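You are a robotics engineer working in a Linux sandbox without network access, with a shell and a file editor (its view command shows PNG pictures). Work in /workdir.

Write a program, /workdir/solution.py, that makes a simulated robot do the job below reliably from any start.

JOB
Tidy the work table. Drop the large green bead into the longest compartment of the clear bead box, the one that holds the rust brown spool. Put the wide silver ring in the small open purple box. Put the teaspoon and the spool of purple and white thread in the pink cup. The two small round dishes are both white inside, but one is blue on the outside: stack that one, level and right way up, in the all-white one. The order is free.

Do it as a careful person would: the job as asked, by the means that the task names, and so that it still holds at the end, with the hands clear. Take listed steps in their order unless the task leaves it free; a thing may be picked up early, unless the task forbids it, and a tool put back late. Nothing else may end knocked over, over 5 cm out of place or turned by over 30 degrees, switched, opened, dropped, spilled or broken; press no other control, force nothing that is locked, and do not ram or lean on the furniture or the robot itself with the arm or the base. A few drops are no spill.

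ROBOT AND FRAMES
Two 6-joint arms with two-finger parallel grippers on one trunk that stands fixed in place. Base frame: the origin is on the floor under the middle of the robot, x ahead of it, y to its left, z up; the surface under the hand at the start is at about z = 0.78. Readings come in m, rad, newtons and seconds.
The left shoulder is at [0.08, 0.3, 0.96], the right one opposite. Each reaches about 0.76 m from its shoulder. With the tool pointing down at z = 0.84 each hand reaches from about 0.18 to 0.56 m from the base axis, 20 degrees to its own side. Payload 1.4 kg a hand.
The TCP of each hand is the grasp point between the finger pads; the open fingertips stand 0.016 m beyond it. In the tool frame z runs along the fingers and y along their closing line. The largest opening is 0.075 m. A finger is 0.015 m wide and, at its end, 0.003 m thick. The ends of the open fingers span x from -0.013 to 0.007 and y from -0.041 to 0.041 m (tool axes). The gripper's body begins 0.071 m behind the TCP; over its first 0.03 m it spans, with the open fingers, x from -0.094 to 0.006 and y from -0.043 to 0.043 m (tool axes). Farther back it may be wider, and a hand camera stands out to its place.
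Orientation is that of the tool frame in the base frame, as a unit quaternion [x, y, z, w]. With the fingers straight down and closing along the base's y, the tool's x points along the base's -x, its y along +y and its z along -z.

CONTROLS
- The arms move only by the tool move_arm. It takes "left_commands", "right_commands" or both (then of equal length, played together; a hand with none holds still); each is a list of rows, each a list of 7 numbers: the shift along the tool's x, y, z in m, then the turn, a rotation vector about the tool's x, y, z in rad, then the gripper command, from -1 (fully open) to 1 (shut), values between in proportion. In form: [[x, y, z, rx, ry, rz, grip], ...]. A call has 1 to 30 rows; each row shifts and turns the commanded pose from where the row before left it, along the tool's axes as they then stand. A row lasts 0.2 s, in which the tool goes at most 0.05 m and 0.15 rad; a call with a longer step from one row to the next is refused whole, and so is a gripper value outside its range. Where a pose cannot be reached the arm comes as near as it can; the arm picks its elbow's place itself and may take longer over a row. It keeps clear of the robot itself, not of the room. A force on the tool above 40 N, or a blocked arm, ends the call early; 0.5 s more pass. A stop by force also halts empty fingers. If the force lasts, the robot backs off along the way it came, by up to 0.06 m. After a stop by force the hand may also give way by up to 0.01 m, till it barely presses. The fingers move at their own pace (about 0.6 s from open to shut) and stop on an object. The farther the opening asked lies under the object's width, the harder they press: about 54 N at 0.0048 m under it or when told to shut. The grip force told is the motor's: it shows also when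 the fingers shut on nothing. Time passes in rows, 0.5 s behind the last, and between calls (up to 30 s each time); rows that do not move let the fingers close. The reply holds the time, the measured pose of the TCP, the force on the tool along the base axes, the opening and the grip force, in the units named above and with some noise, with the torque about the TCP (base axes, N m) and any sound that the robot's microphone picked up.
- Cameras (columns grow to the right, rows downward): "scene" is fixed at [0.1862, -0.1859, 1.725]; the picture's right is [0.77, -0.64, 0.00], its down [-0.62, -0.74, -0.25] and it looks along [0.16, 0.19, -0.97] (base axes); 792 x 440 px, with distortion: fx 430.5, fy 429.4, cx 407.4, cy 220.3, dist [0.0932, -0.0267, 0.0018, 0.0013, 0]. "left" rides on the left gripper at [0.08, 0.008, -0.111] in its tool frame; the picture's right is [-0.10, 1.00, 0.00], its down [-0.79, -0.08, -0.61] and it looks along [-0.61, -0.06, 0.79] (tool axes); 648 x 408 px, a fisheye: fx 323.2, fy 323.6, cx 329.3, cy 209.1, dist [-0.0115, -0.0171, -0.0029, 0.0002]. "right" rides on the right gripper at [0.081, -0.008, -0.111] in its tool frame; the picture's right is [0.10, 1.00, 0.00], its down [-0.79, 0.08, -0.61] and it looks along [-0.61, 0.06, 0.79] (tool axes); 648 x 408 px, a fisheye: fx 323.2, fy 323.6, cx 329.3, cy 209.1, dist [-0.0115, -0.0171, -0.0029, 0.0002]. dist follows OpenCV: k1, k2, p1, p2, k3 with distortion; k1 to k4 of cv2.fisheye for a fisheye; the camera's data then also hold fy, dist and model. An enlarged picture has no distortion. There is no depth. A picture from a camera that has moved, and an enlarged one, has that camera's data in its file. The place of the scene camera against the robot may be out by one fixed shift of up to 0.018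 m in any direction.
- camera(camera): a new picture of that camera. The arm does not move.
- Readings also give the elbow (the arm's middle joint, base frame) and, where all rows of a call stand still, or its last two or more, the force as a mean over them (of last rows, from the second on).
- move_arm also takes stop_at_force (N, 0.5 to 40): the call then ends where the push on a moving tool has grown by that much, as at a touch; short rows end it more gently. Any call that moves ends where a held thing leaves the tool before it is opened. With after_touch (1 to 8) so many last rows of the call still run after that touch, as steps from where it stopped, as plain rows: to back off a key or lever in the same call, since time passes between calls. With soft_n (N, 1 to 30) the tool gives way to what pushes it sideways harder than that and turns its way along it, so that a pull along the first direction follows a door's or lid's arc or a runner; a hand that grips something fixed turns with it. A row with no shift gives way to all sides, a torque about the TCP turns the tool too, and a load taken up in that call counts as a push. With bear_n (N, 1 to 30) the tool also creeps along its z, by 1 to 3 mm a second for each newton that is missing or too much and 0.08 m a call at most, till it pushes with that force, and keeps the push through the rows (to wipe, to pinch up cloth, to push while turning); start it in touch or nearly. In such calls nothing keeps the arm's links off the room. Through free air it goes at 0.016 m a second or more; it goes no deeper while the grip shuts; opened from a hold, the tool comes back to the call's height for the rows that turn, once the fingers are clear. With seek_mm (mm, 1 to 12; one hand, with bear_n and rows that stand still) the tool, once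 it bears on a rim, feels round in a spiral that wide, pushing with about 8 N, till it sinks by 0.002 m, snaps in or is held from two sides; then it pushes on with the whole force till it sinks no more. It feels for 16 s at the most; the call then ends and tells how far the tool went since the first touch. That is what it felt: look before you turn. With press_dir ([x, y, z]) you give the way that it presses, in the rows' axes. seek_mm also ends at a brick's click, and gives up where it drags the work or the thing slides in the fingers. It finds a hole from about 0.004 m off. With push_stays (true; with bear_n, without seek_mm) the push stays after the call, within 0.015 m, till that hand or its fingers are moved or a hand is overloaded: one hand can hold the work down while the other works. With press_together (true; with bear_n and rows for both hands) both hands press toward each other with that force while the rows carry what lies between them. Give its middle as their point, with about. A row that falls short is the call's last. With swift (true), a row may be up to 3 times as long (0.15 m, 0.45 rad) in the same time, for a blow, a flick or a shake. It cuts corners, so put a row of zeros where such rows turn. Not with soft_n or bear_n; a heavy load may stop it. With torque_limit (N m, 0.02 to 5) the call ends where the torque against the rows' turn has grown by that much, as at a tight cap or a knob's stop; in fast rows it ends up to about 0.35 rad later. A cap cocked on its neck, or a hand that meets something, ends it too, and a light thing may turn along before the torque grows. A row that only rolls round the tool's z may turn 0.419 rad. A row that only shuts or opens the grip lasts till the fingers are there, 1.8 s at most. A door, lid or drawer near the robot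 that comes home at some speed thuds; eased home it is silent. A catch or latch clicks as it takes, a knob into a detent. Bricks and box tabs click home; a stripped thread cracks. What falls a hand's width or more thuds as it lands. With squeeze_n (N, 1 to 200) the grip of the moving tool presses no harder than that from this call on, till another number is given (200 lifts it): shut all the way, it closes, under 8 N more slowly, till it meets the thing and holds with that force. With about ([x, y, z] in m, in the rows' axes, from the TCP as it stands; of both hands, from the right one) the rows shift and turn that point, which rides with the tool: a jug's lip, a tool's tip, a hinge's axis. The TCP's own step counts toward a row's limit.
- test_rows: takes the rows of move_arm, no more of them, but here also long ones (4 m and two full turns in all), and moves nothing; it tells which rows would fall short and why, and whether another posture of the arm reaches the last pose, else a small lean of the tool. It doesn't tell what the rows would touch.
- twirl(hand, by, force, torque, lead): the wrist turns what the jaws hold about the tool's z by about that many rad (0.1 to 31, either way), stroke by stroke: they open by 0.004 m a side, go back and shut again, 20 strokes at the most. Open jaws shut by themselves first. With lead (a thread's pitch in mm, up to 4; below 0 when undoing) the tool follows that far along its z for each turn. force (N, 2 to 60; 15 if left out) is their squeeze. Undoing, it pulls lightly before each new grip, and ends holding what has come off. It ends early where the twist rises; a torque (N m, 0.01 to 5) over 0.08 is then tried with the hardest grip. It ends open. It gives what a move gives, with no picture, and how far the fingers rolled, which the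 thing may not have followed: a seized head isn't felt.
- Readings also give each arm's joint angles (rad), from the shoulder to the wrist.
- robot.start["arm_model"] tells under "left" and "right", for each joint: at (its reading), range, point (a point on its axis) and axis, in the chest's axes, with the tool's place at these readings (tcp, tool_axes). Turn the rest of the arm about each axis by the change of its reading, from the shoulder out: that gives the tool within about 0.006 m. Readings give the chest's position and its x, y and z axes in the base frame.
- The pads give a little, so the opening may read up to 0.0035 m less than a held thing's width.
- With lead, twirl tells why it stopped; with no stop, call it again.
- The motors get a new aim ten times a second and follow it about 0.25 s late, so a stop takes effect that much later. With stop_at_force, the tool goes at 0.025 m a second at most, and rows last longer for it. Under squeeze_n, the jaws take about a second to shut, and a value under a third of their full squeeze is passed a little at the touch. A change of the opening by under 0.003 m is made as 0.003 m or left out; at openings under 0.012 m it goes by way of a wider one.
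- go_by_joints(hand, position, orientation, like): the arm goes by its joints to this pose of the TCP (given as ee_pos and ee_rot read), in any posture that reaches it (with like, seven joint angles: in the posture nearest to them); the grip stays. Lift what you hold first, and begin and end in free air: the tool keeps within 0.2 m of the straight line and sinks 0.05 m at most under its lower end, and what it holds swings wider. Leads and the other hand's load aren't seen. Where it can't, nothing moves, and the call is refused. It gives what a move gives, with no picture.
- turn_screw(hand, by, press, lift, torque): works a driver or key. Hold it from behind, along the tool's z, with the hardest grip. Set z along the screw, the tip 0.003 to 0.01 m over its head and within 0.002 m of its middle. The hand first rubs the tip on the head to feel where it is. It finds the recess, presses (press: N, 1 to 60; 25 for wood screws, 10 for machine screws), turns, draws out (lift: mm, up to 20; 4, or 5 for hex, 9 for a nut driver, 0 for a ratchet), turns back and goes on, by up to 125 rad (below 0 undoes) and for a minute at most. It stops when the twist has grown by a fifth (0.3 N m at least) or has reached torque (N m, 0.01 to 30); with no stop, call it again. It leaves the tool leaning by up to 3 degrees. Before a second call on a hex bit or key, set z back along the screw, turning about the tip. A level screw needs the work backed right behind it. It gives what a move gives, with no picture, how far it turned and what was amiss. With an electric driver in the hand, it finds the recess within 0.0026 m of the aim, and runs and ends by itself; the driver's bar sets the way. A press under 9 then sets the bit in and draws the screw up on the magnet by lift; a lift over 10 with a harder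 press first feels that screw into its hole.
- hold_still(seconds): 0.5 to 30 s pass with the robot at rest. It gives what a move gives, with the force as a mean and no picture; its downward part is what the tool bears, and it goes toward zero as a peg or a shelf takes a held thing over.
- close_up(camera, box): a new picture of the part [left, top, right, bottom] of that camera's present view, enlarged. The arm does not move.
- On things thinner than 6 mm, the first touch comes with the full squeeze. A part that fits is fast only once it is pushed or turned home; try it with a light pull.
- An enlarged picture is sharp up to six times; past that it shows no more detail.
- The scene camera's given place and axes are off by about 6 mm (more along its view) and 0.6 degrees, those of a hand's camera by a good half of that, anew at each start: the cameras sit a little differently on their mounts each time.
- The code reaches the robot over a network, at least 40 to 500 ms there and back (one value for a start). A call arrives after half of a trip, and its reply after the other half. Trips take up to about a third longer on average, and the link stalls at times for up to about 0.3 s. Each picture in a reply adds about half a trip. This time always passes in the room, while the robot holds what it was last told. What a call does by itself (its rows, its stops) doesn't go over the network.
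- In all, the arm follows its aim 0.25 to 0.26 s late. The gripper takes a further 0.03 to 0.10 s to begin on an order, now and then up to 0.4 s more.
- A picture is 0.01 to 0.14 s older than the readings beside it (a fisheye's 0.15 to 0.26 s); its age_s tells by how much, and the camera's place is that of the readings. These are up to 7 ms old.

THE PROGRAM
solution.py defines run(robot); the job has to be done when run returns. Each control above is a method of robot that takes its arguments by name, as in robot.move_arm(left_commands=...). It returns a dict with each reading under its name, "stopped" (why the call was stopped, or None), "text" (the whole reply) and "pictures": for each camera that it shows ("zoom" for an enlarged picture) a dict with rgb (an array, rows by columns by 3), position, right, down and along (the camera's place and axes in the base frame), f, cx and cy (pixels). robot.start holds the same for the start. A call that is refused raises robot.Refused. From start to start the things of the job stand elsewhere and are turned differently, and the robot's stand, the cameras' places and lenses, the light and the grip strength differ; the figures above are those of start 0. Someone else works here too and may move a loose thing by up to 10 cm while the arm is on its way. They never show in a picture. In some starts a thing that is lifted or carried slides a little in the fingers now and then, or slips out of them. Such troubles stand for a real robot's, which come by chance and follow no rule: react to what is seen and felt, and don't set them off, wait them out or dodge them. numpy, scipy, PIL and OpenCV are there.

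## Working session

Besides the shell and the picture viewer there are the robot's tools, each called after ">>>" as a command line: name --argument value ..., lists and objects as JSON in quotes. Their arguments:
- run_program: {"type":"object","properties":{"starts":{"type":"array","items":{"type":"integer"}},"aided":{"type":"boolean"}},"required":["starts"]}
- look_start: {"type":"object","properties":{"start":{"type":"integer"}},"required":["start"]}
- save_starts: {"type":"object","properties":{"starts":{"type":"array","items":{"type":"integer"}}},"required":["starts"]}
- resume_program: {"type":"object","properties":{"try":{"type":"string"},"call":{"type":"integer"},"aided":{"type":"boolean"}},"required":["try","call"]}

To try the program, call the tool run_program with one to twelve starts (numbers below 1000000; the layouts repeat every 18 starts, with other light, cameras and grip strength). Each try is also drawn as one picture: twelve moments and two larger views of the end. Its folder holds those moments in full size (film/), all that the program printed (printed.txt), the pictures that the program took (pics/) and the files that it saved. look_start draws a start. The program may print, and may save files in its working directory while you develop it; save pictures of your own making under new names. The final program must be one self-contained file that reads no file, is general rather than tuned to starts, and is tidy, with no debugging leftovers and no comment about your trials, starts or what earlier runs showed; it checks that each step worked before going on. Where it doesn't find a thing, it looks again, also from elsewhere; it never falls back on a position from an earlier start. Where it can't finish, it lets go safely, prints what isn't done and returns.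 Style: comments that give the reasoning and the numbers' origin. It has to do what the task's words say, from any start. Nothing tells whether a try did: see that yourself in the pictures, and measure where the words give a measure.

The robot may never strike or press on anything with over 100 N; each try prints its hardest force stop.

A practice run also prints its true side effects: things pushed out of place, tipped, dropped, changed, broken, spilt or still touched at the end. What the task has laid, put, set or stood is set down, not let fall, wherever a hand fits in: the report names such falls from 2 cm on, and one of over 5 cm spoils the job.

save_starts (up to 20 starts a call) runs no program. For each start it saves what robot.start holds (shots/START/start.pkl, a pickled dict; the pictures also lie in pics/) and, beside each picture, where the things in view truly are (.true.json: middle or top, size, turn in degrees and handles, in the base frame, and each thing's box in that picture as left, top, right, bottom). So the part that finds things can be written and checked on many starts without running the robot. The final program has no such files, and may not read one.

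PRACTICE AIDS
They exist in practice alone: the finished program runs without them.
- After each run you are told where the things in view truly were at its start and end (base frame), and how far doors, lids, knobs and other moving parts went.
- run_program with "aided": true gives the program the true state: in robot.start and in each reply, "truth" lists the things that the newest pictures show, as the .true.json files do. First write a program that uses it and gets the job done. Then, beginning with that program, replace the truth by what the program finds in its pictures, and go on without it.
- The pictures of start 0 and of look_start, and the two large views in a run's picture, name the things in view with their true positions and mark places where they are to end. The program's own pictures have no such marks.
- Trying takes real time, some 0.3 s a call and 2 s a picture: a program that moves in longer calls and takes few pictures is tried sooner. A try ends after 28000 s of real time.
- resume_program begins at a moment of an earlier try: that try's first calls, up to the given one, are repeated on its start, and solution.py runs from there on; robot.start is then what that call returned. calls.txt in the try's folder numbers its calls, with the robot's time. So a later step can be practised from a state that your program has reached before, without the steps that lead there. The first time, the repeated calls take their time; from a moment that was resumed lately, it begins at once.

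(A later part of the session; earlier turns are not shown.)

```bash
cd /workdir && wc -l src/*.py dev/*.py && cat src/a_base.py
```

```text
   323 src/a_base.py
   332 src/b_view.py
   290 src/c_things.py
   301 src/d_bench.py
   263 src/e_jobs.py
   231 src/f_work.py
    84 src/k0.py
    68 dev/full.py
    34 dev/log.py
    17 dev/survey.py
  1943 total
"""Tidy the bead table with two arms and their hand cameras.

The arms' readings are off by several degrees, so the program first looks at the
table from a number of postures and works out the joints' true zeros from the
grain of the wood. The same pictures show where the things stand. Each thing is
then looked at again from close by before it is taken, and so is its goal before
it is let go; what has moved or slipped meanwhile is found and taken anew.

Lengths are in metres, angles in radians, places in the base frame. A pose is a
pair (TCP, tool axes as columns). Sizes of things were measured in pictures.
"""
import itertools

import cv2
import numpy as np
from scipy.ndimage import distance_transform_edt, map_coordinates
from scipy.optimize import least_squares, minimize
from scipy.spatial.distance import cdist
from scipy.spatial.transform import Rotation

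TABLE = 0.78                        # the table top, as the task gives it
MAT = TABLE + 0.004                 # the top of the knitted mat on it
UP = np.array([0.0, 0.0, 1.0])
DOWN_AXES = np.diag([-1.0, 1.0, -1.0])   # fingers down, camera toward the robot
FULL_OPENING = 0.075
TIP = 0.016                         # the fingertips stand this far beyond the TCP
rad = np.radians


class Setback(Exception):
    """A step did not work out; it is begun again after a fresh look."""


# ------------------------------------------------------------------ geometry

def unit(v):
    return v / np.linalg.norm(v, axis=-1, keepdims=True)


def wrap(angle):
    return (angle + np.pi) % (2 * np.pi) - np.pi


def turn(vector):
    return Rotation.from_rotvec(vector).as_matrix()


def turn_between(a, b):
    """Rotation vector, in the base frame, that takes the axes a to the axes b."""
    return Rotation.from_matrix(b @ np.swapaxes(a, -1, -2)).as_rotvec()


def heading_of(v):
    return np.arctan2(v[..., 1], v[..., 0])


def level(heading):
    """The level unit vector with this heading."""
    return np.stack([np.cos(heading), np.sin(heading), np.zeros_like(heading)], -1)


def tool_axes(heading, tilt=0.0, roll=0.0):
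    """Fingers leaning by tilt from straight down toward heading. With no roll they
    close level and the camera is on the side away from heading: low for a tilt
    above zero, high for one below."""
    angles = np.stack(np.broadcast_arrays(heading, -np.asarray(tilt), -np.asarray(roll)), -1)
    return Rotation.from_euler("ZYZ", angles).as_matrix() @ DOWN_AXES


def apply(axes, v):
    return np.einsum("...ij,...j->...i", axes, v)


def grid(*ranges):
    """Every combination of the given values, one array for each range."""
    return [g.ravel() for g in np.meshgrid(*ranges, indexing="ij")]


class Kinematics:
    """One arm in closed form: a turn about the vertical, three parallel pitch
    joints, then yaw and roll about one point. Works on whole arrays of postures."""

    JOINTS = [0, 1, 3, 4, 5, 6]     # the third of the seven readings is no joint

    def __init__(self, model, chest, sign):
        points = np.array(model["point"])[self.JOINTS] + chest
        at = np.array(model["at"])[self.JOINTS]
        roll_axis = unit(np.array(model["axis"][6]))
        base, shoulder, elbow, wrist, yaw_point, roll_point = points
        hub = roll_point + roll_axis * ((yaw_point - roll_point) @ roll_axis)
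        self.sign = sign            # the right arm (-1) mirrors the left (+1)
        self.limits = np.array(model["range"])[self.JOINTS]
        self.base = np.array([base[0], base[1], shoulder[2]])
        self.neck, self.upper, self.fore, self.link = (
            np.linalg.norm(b - a) for a, b in
            ((self.base, shoulder), (shoulder, elbow), (elbow, wrist), (wrist, hub)))
        self.bend = at[1] + at[2] - np.arccos((wrist - elbow)[2] / self.fore)
        self.hub_to_tcp = np.array(model["tool_axes"]) @ (model["tcp"] + chest - hub)
        self.shift = np.zeros(3)    # where the whole arm truly stands, less where it is said to

    def chain(self, q):
        """Elbow, wrist, the hub of yaw and roll, TCP and tool axes at the angles q."""
        q = np.moveaxis(q, -1, 0)
        azimuth, pitch = -self.sign * q[0], q[1] + q[2] + q[3]
        out = level(azimuth)

        def limb(length, angle):
            return length * (np.sin(angle)[..., None] * out + np.cos(angle)[..., None] * UP)

        elbow = self.base + self.shift + self.neck * out + limb(self.upper, q[1])
        wrist = elbow + limb(self.fore, q[1] + q[2] - self.bend)
        hub = wrist + limb(self.link, pitch)
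        hand = np.stack([pitch - np.pi, self.sign * (q[4] - np.pi / 2), self.sign * q[5]], -1)
        axes = turn(azimuth[..., None] * UP) @ Rotation.from_euler("YXZ", hand).as_matrix() @ DOWN_AXES
        return elbow, wrist, hub, hub + axes @ self.hub_to_tcp, axes

    def pose(self, q):
        return self.chain(q)[3:]

    def solve(self, tcp, axes):
        """The angles for a pose, elbow up; NaN where it is out of reach."""
        hub = tcp - axes @ self.hub_to_tcp - self.base - self.shift
        azimuth = heading_of(hub)
        m = turn(-azimuth[..., None] * UP) @ axes @ DOWN_AXES
        pitch = np.arctan2(m[..., 0, 2], m[..., 2, 2]) + np.pi
        yaw = -np.arcsin(np.clip(m[..., 1, 2], -1, 1))
        roll = np.arctan2(m[..., 1, 0], m[..., 1, 1])
        out = np.hypot(hub[..., 0], hub[..., 1]) - self.neck - self.link * np.sin(pitch)
        up = hub[..., 2] - self.link * np.cos(pitch)
        cos = (out ** 2 + up ** 2 - self.upper ** 2 - self.fore ** 2) / (2 * self.upper * self.fore)
        fold = np.where(np.abs(cos) < 1, np.arccos(np.clip(cos, -1, 1)), np.nan)
        lift = np.arctan2(out, up) - np.arctan2(self.fore * np.sin(fold), self.upper + self.fore * cos)
        elbow = fold + self.bend
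        return np.stack([-self.sign * azimuth, lift, elbow, wrap(pitch - lift - elbow),
                         np.pi / 2 + self.sign * yaw, self.sign * roll], -1)

    def slack(self, q):
        """How far the nearest joint is from its end (a straight elbow counts as one)."""
        room = np.minimum(q - self.limits[:, 0], self.limits[:, 1] - q).min(-1)
        return np.nan_to_num(np.minimum(room, (q[..., 2] - self.bend) / 2 - 0.1), nan=-1.0)


# A finger in tool axes, as sections (z, least x, thickness): its edge on the
# camera's side runs straight at x = FINGER_FRONT, the other slants at 45 degrees.
FINGER = np.array([[TIP, -0.006, 0.003], [-0.013, -0.033, 0.007],
                   [-0.035, -0.053, 0.015], [-0.060, -0.097, 0.025]])
FINGER_FRONT = 0.006
# The rest of the hand as balls (x, y, z, radius): the rail, the motor, the camera.
HAND_BALLS = np.array(
    [[x, y, -0.076, 0.016] for x in (-0.082, -0.057, -0.033, -0.008) for y in (-0.03, 0.0, 0.03)]
    + [[-0.044, 0.0, z, 0.032] for z in (-0.105, -0.135)]
    + [[-0.084, 0.0, -0.1, 0.016], [0.02, 0.0, -0.122, 0.012], [0.05, 0.0, -0.122, 0.012],
       [0.087, 0.0, -0.12, 0.026]])


def finger_points(opening, side, depths):
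    """Points round one finger's sections at these depths (tool axes)."""
    back = np.interp(-depths, -FINGER[:, 0], FINGER[:, 1])
    thick = np.interp(-depths, -FINGER[:, 0], FINGER[:, 2])
    return np.concatenate([
        np.stack([back + (FINGER_FRONT - back) * a, side * (opening / 2 + thick * b), depths], -1)
        for a in (0.0, 0.33, 0.67, 1.0) for b in (0.0, 1.0)])


def finger_slices(opening):
    depths = np.linspace(TIP, -0.062, 9)
    return [finger_points(opening, side, depths[k:k + 2]) for side in (-1, 1) for k in range(8)]


# ------------------------------------------------------------------ moving

class Arm:
    """One arm. Poses given to it and read from it are true ones: the readings
    with the joints' zero errors taken out."""

    def __init__(self, robot, name, readings):
        self.robot, self.name, self.readings = robot, name, readings
        self.sign = 1 if name == "left" else -1
        self.kin = Kinematics(robot.start["arm_model"][name],
                              np.array(robot.start["chest position"]), self.sign)
        self.offsets = np.zeros(6)  # true angles less read angles, on the whole
        self.play = np.zeros(6)     # what sag and backlash add to that just now
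        self.grain = None           # the map of the table that tells the play
        self.mount = np.zeros(6)    # the camera's turn and shift on its mount, tool axes
        self.wood = None            # the table's colour in this hand's camera
        self.command = self.kin.pose(self.read_angles)
        self.aim = self.read_angles  # where the joints are meant to be, as read
        self.asked_opening = FULL_OPENING
        self.held = None            # the thing in the fingers, posed in tool axes
        self.taken_at = None        # the pose in which it was taken
        self.way_out = None         # while the hand is down among things: the TCP to come back to

    @property
    def zeros(self):
        return self.offsets + self.play

    @property
    def read_angles(self):
        return np.array(self.readings[self.name + "_joint angles"])[Kinematics.JOINTS]

    @property
    def angles(self):
        return self.read_angles + self.zeros

    @property
    def intended(self):
        return self.aim + self.zeros

    @property
    def pose(self):
        return self.kin.pose(self.angles)

    @property
    def opening(self):
        return self.readings[self.name + "_opening"]

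    def carried(self):
        return self.held.out_of(*self.pose)

    def slack(self, q):
        return np.minimum(self.kin.slack(q), self.kin.slack(q - self.zeros))

    def send(self, rows, **options):
        """Play rows. True if they ran to their end."""
        grip = float(np.clip(1 - 2 * self.asked_opening / FULL_OPENING, -1, 1))
        for first in range(0, len(rows), 30):
            batch = [[*map(float, row), grip] for row in rows[first:first + 30]]
            reply = self.robot.move_arm(**{self.name + "_commands": batch}, **options)
            self.readings.update(reply)
            if reply["stopped"]:
                self.aim = self.read_angles
                self.command = self.kin.pose(self.aim)
                return False
        return True

    def steer(self, tcps, axes, speed):
        """Lead the commanded pose through these poses at about speed (m/s)."""
        # A row lasts 0.2 s and may turn by 0.15 rad; slow moves turn slowly too.
        reach, swing = 0.2 * speed, min(0.14, speed)
        tcps = np.concatenate([self.command[0][None], tcps])
        axes = np.concatenate([self.command[1][None], axes])
        shifts, turns = np.diff(tcps, axis=0), turn_between(axes[:-1], axes[1:])
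        cost = np.maximum(np.linalg.norm(shifts, axis=1) / reach, np.linalg.norm(turns, axis=1) / swing)
        marks = np.concatenate([[0], np.cumsum(cost + 1e-9)])
        count = int(np.ceil(marks[-1])) + (marks[-1] > 2)
        steps = np.ones(count)
        if marks[-1] > 2:           # half steps at both ends keep the soft arm from swinging
            steps[[0, -1]] = 0.5
        rows, (tcp, frame) = [], self.command
        for at in np.interp(np.cumsum(steps) / steps.sum() * marks[-1], marks, np.arange(len(marks))):
            k = min(int(at), len(shifts) - 1)
            new_tcp, new_frame = tcps[k] + (at - k) * shifts[k], turn((at - k) * turns[k]) @ axes[k]
            rows.append([*(new_tcp - tcp) @ frame, *turn_between(frame, new_frame) @ frame])
            tcp, frame = new_tcp, new_frame
        self.command = tcp, frame
        # The still row lets the arm arrive before it is read or a picture is taken.
        if not self.send(rows + [[0] * 6]):
            raise Setback(f"the {self.name} arm was stopped: {self.readings['stopped']}")

    def follow(self, path, speed=0.2):
        """Go through a row of true postures."""
        self.aim = path[-1] - self.zeros
        self.steer(*self.kin.pose(path - self.zeros), speed)

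    def straight_path(self, tcp, axes):
        """True postures along the straight line from the present aim to a pose."""
        start, frame = self.kin.pose(self.intended)
        return straight_path(self, (start, frame), (tcp, axes))

    def slide(self, tcp, axes=None, speed=0.06):
        """Go straight to a nearby pose. The command keeps its present lead over the
        tool, since friction and sag change little on a short way."""
        old_tcp, old_axes = self.kin.pose(self.aim)
        if axes is None:
            axes = self.kin.pose(self.intended)[1]
        path = self.straight_path(tcp, axes)
        if self.slack(path[1:]).min() < -0.03:
            raise Setback(f"the {self.name} arm cannot reach along its way")
        self.aim = path[-1] - self.zeros
        tcps, frames = self.kin.pose(path - self.zeros)
        self.steer(tcps + self.command[0] - old_tcp, self.command[1] @ old_axes.T @ frames, speed)

    def settle(self, tolerance=0.0015, rounds=4, push=0.015):
        """Work off what friction leaves between the aim and the tool. The command moves by
        push at most, which presses a newton a millimetre on anything in the way. Returns what is left."""
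        (tcp, axes), before = self.kin.pose(self.aim), self.command[0]
        for _ in range(rounds):
            now, frame = self.kin.pose(self.read_angles)
            # Joints break loose with a jerk, so less than the whole miss is asked.
            command = before + np.clip(self.command[0] + 0.8 * (tcp - now) - before, -push, push)
            if np.linalg.norm(command - self.command[0]) < 0.8 * tolerance:
                break
            self.steer(command[None], (turn(0.5 * turn_between(frame, axes)) @ self.command[1])[None], 0.06)
        return tcp - self.kin.pose(self.read_angles)[0]

    def come_out(self):
        if self.way_out is not None:
            self.slide(self.way_out)
            self.way_out = None

    def set_opening(self, opening, squeeze=200):
        self.asked_opening = opening
        self.send([[0] * 6], squeeze_n=squeeze)

    def look(self):
        view = View(self, self.robot.camera(camera=self.name)["pictures"][self.name])
        if self.grain is not None:
            self.grain.locate(view)
            self.play = view.play
        return view


def straight_path(arm, start, end):
    swing = turn_between(start[1], end[1])
    count = int(max(np.linalg.norm(end[0] - start[0]) / 0.01, np.linalg.norm(swing) / 0.05)) + 2
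    part = np.linspace(0, 1, count)[:, None]
    return arm.kin.solve(start[0] + part * (end[0] - start[0]), turn(part * swing) @ start[1])


def joint_path(start, end):
    return np.linspace(start, end, int(np.abs(end - start).max() / 0.03) + 2)
```

```bash
cd /workdir && cat src/b_view.py
```

```text
# ------------------------------------------------------------------ seeing

# Tints of the things, as View.balanced_colours gives them; several where shade changes them.
TINTS = {
    "wood": [(0.0, 0.0)], "grey": [(-0.13, 0.18)], "green": [(-0.62, -0.15), (-0.45, -0.08)],
    "pink": [(0.12, 0.31), (0.21, 0.24)], "mat": [(0.40, 0.53)], "rust": [(0.44, 0.11), (0.55, 0.0)],
    "purple": [(0.06, 0.66), (0.16, 0.87), (0.16, 0.60)], "thread": [(-0.08, 0.42), (-0.07, 0.54)],
    "navy": [(-0.5, 0.58), (-0.35, 0.45)], "yellow": [(0.1, -0.4), (0.25, -0.6)]}


def above_surround(image, clear):
    steps = np.clip(image * clear * 100 + 128, 0, 255).astype(np.uint8)
    return image - (cv2.medianBlur(steps, 81).astype(np.float32) - 127.5) / 100


def camera_pose(arm, angles, seat_position, seat_axes):
    """True place and axes (right, down, along as columns) of a hand's camera, and of its tool."""
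    tcp, tool = arm.kin.pose(angles + arm.offsets)
    return tcp + apply(tool, seat_position + arm.mount[3:]), tool @ turn(arm.mount[:3]) @ seat_axes, tcp, tool


class View:
    """One picture of a hand's fisheye camera, with the place it was taken from."""

    def __init__(self, arm, picture):
        self.arm, self.rgb = arm, picture["rgb"]
        self.focal = np.array([picture["f"], picture["fy"]])
        self.middle = np.array([picture["cx"], picture["cy"]])
        self.lens = np.append(picture["dist"][::-1], 1.0)
        self.angles, self.opening = arm.read_angles, arm.opening
        tcp, tool = arm.kin.pose(self.angles)
        self.seat = ((picture["position"] - tcp + arm.kin.shift) @ tool,
                     tool.T @ np.array([picture["right"], picture["down"], picture["along"]]).T)
        self.play = np.zeros(6)     # what the joints' backlash adds in this one picture
        self.place()
        self.tint, self.light = self.balanced_colours()
        self.classes = {}

    def balanced_colours(self):
        """Each pixel's tint (log red and log blue over green) and log brightness, with
        the wood as zero: that takes out the camera's cast and exposure."""
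        smooth = cv2.GaussianBlur(self.rgb.astype(np.float32), (0, 0), 0.8) + 8
        hue, saturation, value = cv2.split(cv2.cvtColor(smooth, cv2.COLOR_RGB2HSV))
        wood = self.clear & (hue > 20) & (hue < 55) & (saturation > 0.1) & (saturation < 0.4) & (value > 70)
        if wood.sum() > 4000 or self.arm.wood is None:
            self.arm.wood = np.median(smooth[wood if wood.any() else self.clear], 0)
        logs = np.log(smooth / self.arm.wood)
        return logs[..., ::2] - logs[..., 1:2], logs.mean(2)

    def colour(self, name):
        """For each pixel how surely it is of this colour, from 0 to 1."""
        if not self.classes:
            weights = {key: sum(np.exp(-((self.tint - np.float32(tint)) ** 2).sum(2) / (2 * 0.07 ** 2))
                                for tint in tints) for key, tints in TINTS.items()}
            total = sum(weights.values()) + 1e-12
            self.classes = {key: weight / total for key, weight in weights.items()}
            lit = np.clip((self.light + 0.75) / 0.3, 0, 1)
            grey = self.classes.pop("grey")
            # Bare metal has no colour of its own; it is paler or brighter than what lies round it.
            paler = self.tint @ np.float32([-0.58, 0.81])
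            shine = above_surround(paler, self.clear) / 0.2 + np.maximum(above_surround(self.light, self.clear), 0) / 0.6
            # On purple or on the mat, all that is grey stands out.
            ground = self.classes["purple"] + self.classes["mat"]
            shine = np.maximum(shine, ground - above_surround(ground, self.clear))
            self.classes.update(white=grey * lit, black=(grey + self.classes["navy"]) * (1 - lit),
                                silver=np.clip(shine, 0, 1) * (grey + self.classes["wood"]),
                                spool=self.classes["thread"] + self.classes["yellow"])     # its core is yellow
            # Through the clear box shows whatever it holds; dark and blue lie both in it and beside it.
            self.classes["clear"] = 1 - self.classes["mat"] - self.classes["wood"] - np.maximum(
                self.classes["navy"], self.classes["black"]) / 2
        return self.classes[name]

    def place(self):
        """Work out the true poses by what is known of the arm's errors now."""
        self.position, self.axes, self.tcp, self.tool = camera_pose(self.arm, self.angles + self.play, *self.seat)
        self.clear = self.clear_of_hand()

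    def pixels(self, points):
        return self.pixels_of_rays((points - self.position) @ self.axes)

    def pixels_of_rays(self, rays):
        side = np.hypot(rays[..., 0], rays[..., 1]) + 1e-9
        angle = np.minimum(np.arctan2(side, rays[..., 2]), 1.5)
        scale = angle * np.polyval(self.lens, angle ** 2) / side
        return self.middle + self.focal * rays[..., :2] * scale[..., None]

    def rays(self, pixels):
        """Unit rays through pixels, in the camera's axes."""
        flat = (pixels - self.middle) / self.focal
        size = np.linalg.norm(flat, axis=-1, keepdims=True) + 1e-9
        angle = size
        for _ in range(6):
            angle = size / np.polyval(self.lens, angle ** 2)
        return np.concatenate([flat / size * np.sin(angle), np.cos(angle)], -1)

    def on_plane(self, pixels, height):
        return meet_plane(self.position, self.rays(pixels) @ self.axes.T, height)

    def from_tool(self, points):
        return self.tcp + points @ self.tool.T

    def clear_of_hand(self):
        """The pixels that show neither the hand itself nor the lens's black corners."""
        rows, columns = self.rgb.shape[:2]
        clear = np.zeros((rows, columns), np.uint8)
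        cv2.circle(clear, tuple(map(int, self.middle)), int(self.focal[0]) - 3, 1, -1)
        body = [np.stack(grid([-0.097, 0.008], [y, y + 0.025], [-0.055, -0.08, -0.1, -0.15]), -1)
                for y in np.arange(-0.075, 0.07, 0.025)]
        return clear.astype(bool) & ~self.covered([self.from_tool(part) for part in finger_slices(self.opening) + body])

    def covered(self, parts):
        """The pixels that show these convex parts, and three more all round."""
        mask = np.zeros(self.rgb.shape[:2], np.uint8)
        for part in parts:
            cv2.fillConvexPoly(mask, cv2.convexHull(self.pixels(part).astype(np.int32)), 1)
        return cv2.dilate(mask, np.ones((7, 7), np.uint8)) > 0

    def sample(self, image, points):
        """The values of an image of this view where these points (a 2-D array of them) show."""
        return cv2.remap(image, self.pixels(points).astype(np.float32), None, cv2.INTER_LINEAR)

    def sharpness(self, points):
        """About how many pixels show a square millimetre of a level surface at these points."""
        away = self.position - points
        return away[..., 2] / np.linalg.norm(away, axis=-1) ** 3 * (self.focal[0] / 1000) ** 2

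    def sees(self, points):
        return self.sample(self.clear.astype(np.float32), points) > 0.99


def meet_plane(origin, rays, height):
    return origin + rays * ((height - origin[..., 2]) / np.minimum(rays[..., 2], -0.05))[..., None]


def plane_points(low, high, step, height):
    """A level grid of points; its first index runs along x, its second along y."""
    x, y = np.meshgrid(np.arange(low[0], high[0], step), np.arange(low[1], high[1], step), indexing="ij")
    return np.stack([x, y, np.full_like(x, height)], -1)


def overhead(views, images, points, weights):
    """The mean of one image for each view at these points; a sharper view counts more."""
    shares = [view.sample(weight.astype(np.float32), points) * view.sharpness(points) for view, weight in zip(views, weights)]
    total = sum(view.sample(image, points) * share for view, image, share in zip(views, images, shares))
    return (total / (sum(shares) + 0.5)).astype(np.float32)


# ------------------------------------------------------------------ calibrating

REACH_LOW, REACH_HIGH = (0.15, -0.6), (0.9, 0.6)    # the part of the table within reach


def fingertip_pixels(views):
    """Where the two open fingertips show. They stay put and dark in all pictures
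    of a hand while what lies behind them changes."""
    view = views[0]
    image = np.percentile([v.rgb.max(2) for v in views], 70, axis=0).astype(np.float32)
    tips = []
    for expected in view.pixels(view.from_tool(TIP_MARKS)):
        # The mount's error of some 3 mm moves a tip by up to 25 pixels.
        corner = np.round(expected).astype(int) - 30
        patch = cv2.resize(image[corner[1]:corner[1] + 70, corner[0]:corner[0] + 60], None,
                           fx=4, fy=4, interpolation=cv2.INTER_CUBIC)
        dark = patch < (np.median(patch[:30]) + np.percentile(patch[-30:], 10)) / 2
        _, labels, stats, _ = cv2.connectedComponentsWithStats(dark.astype(np.uint8))
        rows, columns = np.nonzero(labels == 1 + np.argmax(stats[1:, cv2.CC_STAT_AREA]))
        end = rows < rows.min() + 10
        tips.append(corner + (np.array([columns[end].mean(), rows.min() - 0.5]) - 1.5) / 4)
    return np.array(tips)


# The corners of the open fingertips that stand highest in the picture.
TIP_MARKS = np.array([[FINGER_FRONT, y, TIP] for y in (-0.0392, 0.0392)])


def grain_map(view, points, lowest):
    """The table's fine pattern as seen from above, evened in contrast, and where it is
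    in sight from an elevation of lowest or more."""
    grey = view.sample(np.log(view.rgb.mean(2, dtype=np.float32) + 10), points)
    fine = cv2.GaussianBlur(grey, (0, 0), 0.8) - cv2.GaussianBlur(grey, (0, 0), 5)
    fine /= np.sqrt(cv2.GaussianBlur(fine ** 2, (0, 0), 8) + 1e-5)
    return fine, view.sees(points) & (unit(view.position - points)[..., 2] > np.sin(lowest))


def fills(mask, half):
    """Where a patch of this half size lies wholly within a mask."""
    return cv2.erode(mask.astype(np.uint8), np.ones((2 * half, 2 * half), np.uint8)) > 0


def patch_spots(usable, spacing, edge):
    spots = np.zeros_like(usable)
    spots[edge:-edge:spacing, edge:-edge:spacing] = True
    return np.argwhere(spots & usable)


def patch_shift(first, second, i, j, half, room):
    """By how many cells the patch of one grain map at (i, j) lies off in another; None if it is not found."""
    edge = half + room
    fit = cv2.matchTemplate(second[i - edge:i + edge, j - edge:j + edge],
                            first[i - half:i + half, j - half:j + half], cv2.TM_CCOEFF_NORMED)
    _, best, _, (column, row) = cv2.minMaxLoc(fit)
    if best < 0.55 or not (0 < row < 2 * room and 0 < column < 2 * room):
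        return None
    return np.array([row - room + peak_offset(fit[row - 1:row + 2, column]),
                     column - room + peak_offset(fit[row, column - 1:column + 2]), 0])


def peak_offset(three):
    return 0.5 * (three[0] - three[2]) / min(three[0] - 2 * three[1] + three[2], -1e-6)


def softened(gaps):
    """Gaps, in units of their noise, so weighed that wrong matches count little.
    Neighbouring patches overlap, so each counts half."""
    size = (gaps ** 2).sum(1, keepdims=True) + 1e-9
    return (0.5 * gaps * np.sqrt(np.log1p(size) / size)).ravel()


def match_grain(views, step, search):
    """Find the same patches of table in pairs of views. Returns for each match the
    two views' numbers, the two rays, and whether the patch is of the knitted mat."""
    points = plane_points(REACH_LOW, REACH_HIGH, step, TABLE)
    half, room = int(0.021 / step), int(search / step)
    maps = [grain_map(view, points, rad(32)) for view in views]
    wood, mat = ([cv2.blur(view.sample(view.colour(colour), points), (2 * half, 2 * half)) > 0.8 for view in views]
                 for colour in ("wood", "mat"))
    whole = [fills(seen, half) for _, seen in maps]
    matches = []
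    for a, b in itertools.combinations(range(len(views)), 2):
        both = patch_spots(whole[a] & whole[b] & (wood[a] | mat[a]), half, half + room)
        for i, j in both[::len(both) // 40 + 1]:
            shift = patch_shift(maps[a][0], maps[b][0], i, j, half, room)
            if shift is not None:
                matches.append([a, b, *unit((points[i, j] - views[a].position) @ views[a].axes),
                                *unit((points[i, j] + step * shift - views[b].position) @ views[b].axes), mat[a][i, j]])
    return np.array(matches).reshape(-1, 9)


def calibrate(arms, views):
    """Fit the arms' errors so that all views agree on the table's pattern and the
    fingertips show where they are. Returns the number of matches that then agree."""
    own = [[k for k, view in enumerate(views) if view.arm is arm] for arm in arms]
    tips = [fingertip_pixels([views[k] for k in ks]) for ks in own]
    angles = np.array([view.angles for view in views])
    seats = [np.array([view.seat[k] for view in views]) for k in (0, 1)]
    told = [arm.kin.pose(angles[ks])[0].mean(0) for arm, ks in zip(arms, own)]
    # Expected sizes of the unknowns, from the task's figures: per arm six zeros, the
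    # mount's turn and shift and the arm's shift; the mat's thickness; per view the joints' play.
    spread = np.concatenate([np.tile([0.05] * 6 + [0.006] * 3 + [0.004] * 3 + [0.02] * 3, 2), [0.004],
                             np.tile([0.002, 0.002, 0.002, 0.005, 0.005, 0.005], len(views))])

    def adopt(x):
        x = np.append(x, np.zeros(len(spread) - len(x))) * spread
        for arm, errors in zip(arms, x[:30].reshape(2, 15)):
            arm.offsets, arm.mount, arm.kin.shift = errors[:6], errors[6:12], errors[12:]
        return x[30], x[31:].reshape(-1, 6)

    def misfit(x, matches, noise):
        mat, play = adopt(x)
        position, axes, others = np.zeros((len(views), 3)), np.zeros((len(views), 3, 3)), [x]
        for arm, ks, seen, middle in zip(arms, own, tips, told):
            position[ks], axes[ks], tcp, tool = camera_pose(arm, angles[ks] + play[ks], seats[0][ks], seats[1][ks])
            marks = (tcp[:, None] + TIP_MARKS @ np.swapaxes(tool, 1, 2) - position[ks, None]) @ axes[ks]
            others.append((views[ks[0]].pixels_of_rays(marks.mean(0)) - seen).ravel() / 0.3)
            others.append((tcp.mean(0) - middle) / 0.008)   # on the whole the TCP is read about right
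        a, b = matches[:, :2].astype(int).T
        height = TABLE + mat * matches[:, 8]
        gap = (meet_plane(position[a], apply(axes[a], matches[:, 2:5]), height)
               - meet_plane(position[b], apply(axes[b], matches[:, 5:8]), height))[:, :2] / noise
        return np.concatenate([softened(gap), *others])

    # From coarse to fine; the joints' play is let in only at the last stage.
    x = np.zeros(31)
    for step, search, noises in ((0.002, 0.05, (0.015, 0.004)), (0.002, 0.02, (0.002,)), (0.001, 0.005, (0.0007,))):
        matches = match_grain(views, step, search)
        if step < 0.002:
            x = np.append(x, np.zeros(6 * len(views)))
        for noise in noises:
            x = least_squares(misfit, x, args=(matches, noise), max_nfev=12, ftol=1e-4).x
        for view, play in zip(views, adopt(x)[1]):
            view.play = play
            view.place()
    gaps = np.linalg.norm(misfit(x, matches, 0.0007)[:2 * len(matches)].reshape(-1, 2), axis=1)
    return int((gaps < 0.5).sum())




class Grain:
    """A map of the pattern of wood and mat, a millimetre a cell, made from calibrated views.
    It tells later views where they truly are: sag changes with the posture, by up to 5 mm."""

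    def __init__(self, views, mat):
        self.points = plane_points(REACH_LOW, REACH_HIGH, 0.001, TABLE)
        self.on_mat = mat.beside(self.points) < 0
        self.points[self.on_mat, 2] = MAT
        total, weights = np.zeros((2, *self.points.shape[:2]), np.float32)
        for view in views:
            fine, usable = self.seen_in(view)
            weight = cv2.blur(fills(usable, 5).astype(np.float32), (9, 9)) * view.sharpness(self.points) ** 2
            total += fine * weight
            weights += weight
        self.pattern, self.known = total / (weights + 1e-3), weights > 0.01

    def seen_in(self, view):
        fine, seen = grain_map(view, self.points, rad(22))
        wood, mat = (view.sample(view.colour(colour), self.points) for colour in ("wood", "mat"))
        return fine, seen & (np.where(self.on_mat, mat, wood) > 0.5)

    def locate(self, view):
        """Fit the joints' play in this view, if enough of the pattern shows in it."""
        def gaps(x):
            position, axes, _, _ = camera_pose(view.arm, view.angles + spread * x, *view.seat)
            return (meet_plane(position, rays @ axes.T, targets[:, 2]) - targets)[:, :2]

        half, spread, x = 14, 0.008, np.zeros(6)
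        for room, noises in ((16, (0.004, 0.0015)), (4, (0.0007,))):
            fine, usable = self.seen_in(view)
            spots = patch_spots(fills(usable & self.known, half - 4), 10, half + room)
            found = [(self.points[i, j], shift) for i, j in spots[::len(spots) // 400 + 1]
                     if (shift := patch_shift(fine, self.pattern, i, j, half, room)) is not None]
            if len(found) < 15:
                return
            seen, shifts = np.swapaxes(found, 0, 1)
            rays, targets = unit((seen - view.position) @ view.axes), seen + 0.001 * shifts
            for noise in noises:
                x = least_squares(lambda x: np.append(softened(gaps(x) / noise), x), x, max_nfev=15).x
            # Most matches must agree, on a play that joints can have.
            if np.median(np.linalg.norm(gaps(x), axis=1)) > 0.002 or np.abs(x).max() > 4:
                return
            view.play = spread * x
            view.place()
```

```bash
cd /workdir && cat src/c_things.py
```

```text
# ------------------------------------------------------------------ the things

def circle(radius, z, count=24):
    return radius * level(np.arange(count) * 2 * np.pi / count) + z * UP


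def circles(*profile):
    return np.concatenate([circle(radius, z) for radius, z in profile])


def block_edges(middle, half):
    """Points along a block's edges, which a fisheye shows bent."""
    points = np.stack(grid(*[np.linspace(-1, 1, 5)] * 3), -1)
    return np.unique(middle + half * points[(np.abs(points) == 1).sum(1) >= 2], axis=0)


def lathed(profile, thickness, order=(0, 1, 2)):
    """Distance to a wall of this thickness whose line (radius, z) is turned about the z axis."""
    starts, steps = np.array(profile[:-1]), np.diff(profile, axis=0)

    def distance(points):
        x, y, z = (points[..., k] for k in order)
        r, nearest = np.hypot(x, y), np.inf
        for (r0, z0), (dr, dz) in zip(starts, steps):
            along = np.clip(((r - r0) * dr + (z - z0) * dz) / (dr * dr + dz * dz), 0, 1)
            nearest = np.minimum(nearest, np.hypot(r - r0 - along * dr, z - z0 - along * dz))
        return nearest - thickness / 2
    return distance


def blocks(*corners):
    """Distance to blocks, each given by its lowest and its highest corner."""
    def distance(points):
        nearest = np.inf
        for low, high in corners:
            beyond = np.maximum(low - points, points - high)
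            nearest = np.minimum(nearest, np.linalg.norm(np.maximum(beyond, 0), axis=-1) + np.minimum(beyond.max(-1), 0))
        return nearest
    return distance


class Shape:
    """A kind of thing in its own frame, which has its origin under the thing's middle.

    layers: for each colour the convex parts that show in it. hole: a part that does not.
    distance: of points from the solid thing. period: the turn after which it looks the same."""

    def __init__(self, layers, distance, period=0.0, hole=None):
        self.layers, self.distance, self.period, self.hole = layers, distance, period, hole
        self.points = np.concatenate([part for parts in layers.values() for part in parts])
        self.radius = np.hypot(*self.points[:, :2].T).max()
        self.middle = (self.points[:, 2].min() + self.points[:, 2].max()) / 2 * UP

    def signed_parts(self, colour):
        return [(1, part) for part in self.layers[colour]] + ([] if self.hole is None else [(-1, self.hole)])


DISH_RADIUS, DISH_HEIGHT = 0.055, 0.024
DISH_WALL = lathed([(0.0, 0.003), (0.032, 0.003), (0.0535, 0.0225)], 0.005)
CUP_FLOOR, CUP_HEIGHT, CUP_INSIDE = 0.004, 0.075, (0.0255, 0.039)    # inside radius at floor and rim
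SPOOL_RADIUS, SPOOL_HALF = 0.019, 0.0455
BOX_FLOOR = 0.003
# The teaspoon's handle as (x, height, half width), and its bowl.
HANDLE = np.array([[-0.070, 0.002, 0.004], [-0.052, 0.002, 0.0047], [-0.010, 0.009, 0.0035], [0.025, 0.0125, 0.0025]])
BOWL = np.concatenate([circle(1, 0) * [0.023, 0.0145, 0] + [0.047, 0, 0.012],
                       circle(1, 0, 12) * [0.012, 0.0075, 0] + [0.047, 0, 0.003]])
# The bead box: the long compartment runs along x; its spool lies toward -x.
CASE_HALF, CASE_HEIGHT, CELL_Y, CELL_HALF = np.array([0.121, 0.086]), 0.038, -0.0215, 0.020

SHAPES = {
    "bead": Shape({"green": [circles((0.0055, 0.0), (0.0085, 0.004), (0.0085, 0.010), (0.0055, 0.014))]},
                  lathed([(0.0, 0.007), (0.002, 0.007)], 0.014)),
    "ring": Shape({"silver": [circles((0.0145, 0.003), (0.013, 0.006))]},
                  lathed([(0.0115, 0.0029), (0.0115, 0.0031)], 0.006), hole=circle(0.009, 0.005)),
    "purple box": Shape({"purple": [block_edges([0, 0, 0.013], [0.043, 0.043, 0.013])]},
                        blocks(([-0.043, -0.043, 0], [0.043, 0.043, BOX_FLOOR]),
                               *[([-0.043, y, 0], [0.043, y + 0.003, 0.026]) for y in (-0.043, 0.04)],
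                               *[([x, -0.043, 0], [x + 0.003, 0.043, 0.026]) for x in (-0.043, 0.04)]), np.pi / 2),
    "cup": Shape({"pink": [circles((0.028, 0.0), (0.0415, CUP_HEIGHT))]},
                 lathed([(0.0, 0.0025), (0.027, 0.0025), (0.0405, 0.0735)], 0.003)),
    "spool": Shape({"spool": [circles((0.012, -SPOOL_HALF), *[(0.0185, x) for x in np.linspace(-0.039, 0.039, 4)],
                                      (0.012, SPOOL_HALF))[:, [2, 0, 1]] + SPOOL_RADIUS * UP]},
                   lambda p: lathed([(0.013, -0.04), (0.013, 0.04)], 0.012, (1, 2, 0))(p - SPOOL_RADIUS * UP), np.pi),
    # What shows well of the spool once it stands in the cup, with the origin on top.
    "spool's top": Shape({"yellow": [circle(0.013, 0.0)]}, None),
    "spoon": Shape({"silver": [BOWL] + [np.array([[x, side * half, z + up] for x, z, half in HANDLE[k:k + 2]
                                                  for side in (-1, 1) for up in (-0.001, 0.001)]) for k in range(3)]},
                   blocks(([-0.07, -0.005, 0], [-0.02, 0.005, 0.008]), ([-0.02, -0.004, 0.005], [0.025, 0.004, 0.014]),
                          ([0.025, -0.0145, 0], [0.07, 0.0145, 0.014])), 2 * np.pi),
    "white dish": Shape({"white": [circles((0.033, 0.0), (DISH_RADIUS, DISH_HEIGHT))]}, DISH_WALL),
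    "blue dish": Shape({"white": [circle(DISH_RADIUS, DISH_HEIGHT)]}, DISH_WALL),
    "bead box": Shape({"clear": [np.concatenate([block_edges([0, 0, 0], [*CASE_HALF - 0.004, 0]),
                                                 block_edges([0, 0, CASE_HEIGHT], [*CASE_HALF, 0])])],
                       "rust": [block_edges([-0.044, CELL_Y, 0.033], [0.042, 0.015, 0.002])]},
                      blocks(([*-CASE_HALF, 0], [CASE_HALF[0], CELL_Y - CELL_HALF, CASE_HEIGHT]),
                             ([-CASE_HALF[0], CELL_Y + CELL_HALF, 0], [*CASE_HALF, CASE_HEIGHT]),
                             ([*-CASE_HALF, 0], [0, 0, CASE_HEIGHT]), ([*-CASE_HALF, 0], [*CASE_HALF, 0.002]),
                             ([CASE_HALF[0] - 0.005, -CASE_HALF[1], 0], [*CASE_HALF, CASE_HEIGHT])), 2 * np.pi),
}


class Thing:
    """A thing at a pose: its origin and its axes as columns."""

    def __init__(self, name, position, axes):
        self.name, self.shape, self.position, self.axes = name, SHAPES[name], position, axes
        self.contrast = self.seen = 0.0     # how well it matched, and how much of it was in sight

    def at(self, points):
        return self.position + points @ self.axes.T

    @property
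    def middle(self):
        return self.at(self.shape.middle)

    def own(self, points):
        return (points - self.position) @ self.axes

    def distance(self, points):
        return self.shape.distance(self.own(points))

    def into(self, tcp, axes):
        """This thing, posed in a tool's axes."""
        return Thing(self.name, (self.position - tcp) @ axes, axes.T @ self.axes)

    def out_of(self, tcp, axes):
        """This thing, posed in a tool's axes, back in the base frame."""
        return Thing(self.name, tcp + axes @ self.position, axes @ self.axes)

    @property
    def level_ways(self):
        return ANY_WAY[[0, 1, 5] if self.shape.period else [0, 1]]

    def moved(self, twist):
        """This thing shifted, and turned about its middle."""
        axes = turn(twist[3:]) @ self.axes
        return Thing(self.name, self.middle + twist[:3] - axes @ self.shape.middle, axes)

    def outlines(self, view, colour):
        return [(sign, cv2.convexHull(view.pixels(self.at(part)).astype(np.float32))[:, 0])
                for sign, part in self.shape.signed_parts(colour)]

    def silhouette(self, view, colour):
        mask = np.zeros(view.clear.shape, np.uint8)
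        for sign, outline in self.outlines(view, colour):
            cv2.fillConvexPoly(mask, np.round(outline * 8).astype(np.int32), int(sign > 0), shift=3)
        return mask


def apart(a, b):
    """How far the points of a thing are from where they were, allowing for its symmetry."""
    return cdist(a.at(a.shape.points), b.at(b.shape.points)).min(1).max()


# ------------------------------------------------------------------ finding things

# A thing that is there shows a contrast of 0.65 to 0.95, look-alikes up to 0.5.
SURE, FAIR = 0.55, 0.4
# The ways a fit may move a thing, each by a first step: shifts, then turns.
ANY_WAY = np.diag([0.003, 0.003, 0.003, 0.05, 0.05, 0.05])


def sum_inside(row_sums, outline):
    """The sum of an image inside a convex outline, from its running sums along the
    rows (Green's theorem). It changes smoothly with the outline, which a fit needs."""
    closed = np.concatenate([outline, outline[:1]])
    marks = np.concatenate([[0], np.cumsum(np.linalg.norm(np.diff(closed, axis=0), axis=1))])
    at = np.linspace(0, marks[-1], 161)
    x, y = np.interp(at, marks, closed[:, 0]), np.interp(at, marks, closed[:, 1])
    return map_coordinates(row_sums, [(y[1:] + y[:-1]) / 2 + 1, (x[1:] + x[:-1]) / 2 + 0.5],
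                           order=1, mode="nearest") @ np.diff(y)


def telling(view, others):
    """How much each pixel tells: nothing where it shows the hand or another known thing."""
    weight = view.clear.astype(np.float32)
    for other in others:
        for colour in other.shape.layers:
            weight *= 1 - other.silhouette(view, colour) * view.colour(colour)
    return weight


def fit(thing, views, ways, others=()):
    return best_fit([thing], views, ways, others)


def best_fit(guesses, views, ways, others):
    """Move the best of the guesses in the given ways till its outlines best enclose its colours."""
    weights = [telling(view, others) for view in views]
    sums = [(view, colour, np.pad((2 * view.colour(colour) - 1) * weight, 1).cumsum(1))
            for view, weight in zip(views, weights) for colour in guesses[0].shape.layers]

    def match(trial):
        return sum(sign * sum_inside(row_sums, outline) for view, colour, row_sums in sums
                   for sign, outline in trial.outlines(view, colour))

    def cost(x):    # the first term holds back what the pictures do not tell
        return 0.5 * x @ x - match(thing.moved(x @ ways))

    thing, x = max(guesses, key=match), np.zeros(len(ways))
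    for size in (1.5, 0.5):
        x = minimize(cost, x, method="Nelder-Mead", options={
            "initial_simplex": x + size * np.vstack([np.zeros(len(x)), np.eye(len(x))]),
            "xatol": 0.05, "fatol": 1.0, "maxfev": 60 * len(x)}).x
    return judged(thing.moved(x @ ways), views, weights)


def judged(thing, views, weights):
    """Note how much more of its colour lies within the thing's outline than just outside."""
    contrasts = []
    for colour in thing.shape.layers:
        inside, round_it, seen = np.zeros(2), np.zeros(2), [0.0]
        for view, weight in zip(views, weights):
            mask = thing.silhouette(view, colour)
            band = (cv2.dilate(mask, np.ones((13, 13), np.uint8)) - cv2.dilate(mask, np.ones((3, 3), np.uint8))) * view.clear
            inside += (view.colour(colour) * weight * mask).sum(), (weight * mask).sum()
            round_it += (view.colour(colour) * weight * band).sum(), band.sum()
            area = sum(sign * cv2.contourArea(outline) for sign, outline in thing.outlines(view, colour))
            seen.append(min(1.0, (weight * mask).sum() / (area + 1)))
        contrasts.append((inside[0] / (inside[1] + 10) - round_it[0] / (round_it[1] + 10), max(seen)))
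    thing.contrast, thing.seen = np.mean(contrasts, 0)
    return thing


def best_views(thing, views):
    """The five views that show the most of a thing."""
    points = thing.at(thing.shape.points)[None]
    return sorted(views, key=lambda view: -view.sees(points).mean() ** 2 * view.sharpness(thing.middle))[:5]


def likely_places(name, views, low, high, ground, others, count=3):
    """Where between the corners low and high the thing may stand, at the heights that ground
    gives: the best matches of its outline from above with the mean of the views' colours."""
    shape = SHAPES[name]
    step = 0.002 if shape.radius < 0.1 else 0.004
    half = int((shape.radius + 0.012) / step)
    points = plane_points(np.subtract(low, half * step), np.add(high, half * step), step, shape.middle[2])
    points[..., 2] += ground(points)
    weights = [telling(view, others) for view in views]
    maps = {colour: overhead(views, [view.colour(colour) for view in views], points, weights) for colour in shape.layers}
    headings = np.arange(0, shape.period + 1e-6, 0.006 / shape.radius)
    scores = []
    for heading in headings:
        score = 0
        for colour in shape.layers:
            mask = np.zeros((2 * half + 1,) * 2, np.uint8)
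            for sign, part in shape.signed_parts(colour):
                flat = (part @ turn(heading * UP).T)[:, 1::-1] / step + half
                cv2.fillConvexPoly(mask, cv2.convexHull(np.round(flat * 8).astype(np.int32)), int(sign > 0), shift=3)
            band = cv2.dilate(mask, np.ones((9, 9), np.uint8)) - mask
            score += cv2.matchTemplate(maps[colour], (mask / mask.sum() - band / band.sum()).astype(np.float32), cv2.TM_CCORR)
        scores.append(score)
    best, turned, places = np.max(scores, 0), np.argmax(scores, 0), []
    for _ in range(count):
        i, j = np.unravel_index(best.argmax(), best.shape)
        if best[i, j] < 0.1:
            break
        places.append(Thing(name, points[i + half, j + half] - shape.middle, turn(headings[turned[i, j]] * UP)))
        cv2.circle(best, (int(j), int(i)), int(shape.radius / step), 0, -1)
    return places


def candidates(name, views, low, high, ground, others):
    """All fair matches of a thing standing on that ground, the best first."""
    found = [fit(guess, best_views(guess, views), guess.level_ways, others)
             for guess in likely_places(name, views, low, high, ground, others)]
    return sorted((thing for thing in found if thing.contrast > FAIR and thing.seen > 0.4), key=lambda thing: -thing.contrast)




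class Slab:
    """A level rectangle that things can lie on: it encloses the large patches of its
    colour, or only the one under a thing that stands on it."""

    def __init__(self, colour, views, top, under=None):
        points = plane_points(REACH_LOW, REACH_HIGH, 0.004, top)
        weights = [telling(view, [under] if under else []) for view in views]
        patch = overhead(views, [view.colour(colour) for view in views], points, weights) > 0.5
        near = np.linalg.norm(points - under.position, axis=-1) < under.shape.radius if under else np.ones_like(patch)
        patch = patch | near if under else patch
        _, labels, stats, _ = cv2.connectedComponentsWithStats(
            cv2.morphologyEx(patch.astype(np.uint8), cv2.MORPH_OPEN, np.ones((4, 4), np.uint8)))
        kept = [label for label in np.unique(labels[near]) if label and stats[label, cv2.CC_STAT_AREA] > 300]
        middle, size, angle = cv2.minAreaRect(points[np.isin(labels, kept)][:, :2].astype(np.float32)) if kept else ((0, 0), (0, 0), 0)
        self.middle, self.half, self.axes = np.array([*middle, top]), np.array(size) / 2 + 0.003, turn(rad(angle) * UP)

    def beside(self, points):
        """How far points lie outside its edges."""
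        return (np.abs((points - self.middle) @ self.axes)[..., :2] - self.half).max(-1)
```

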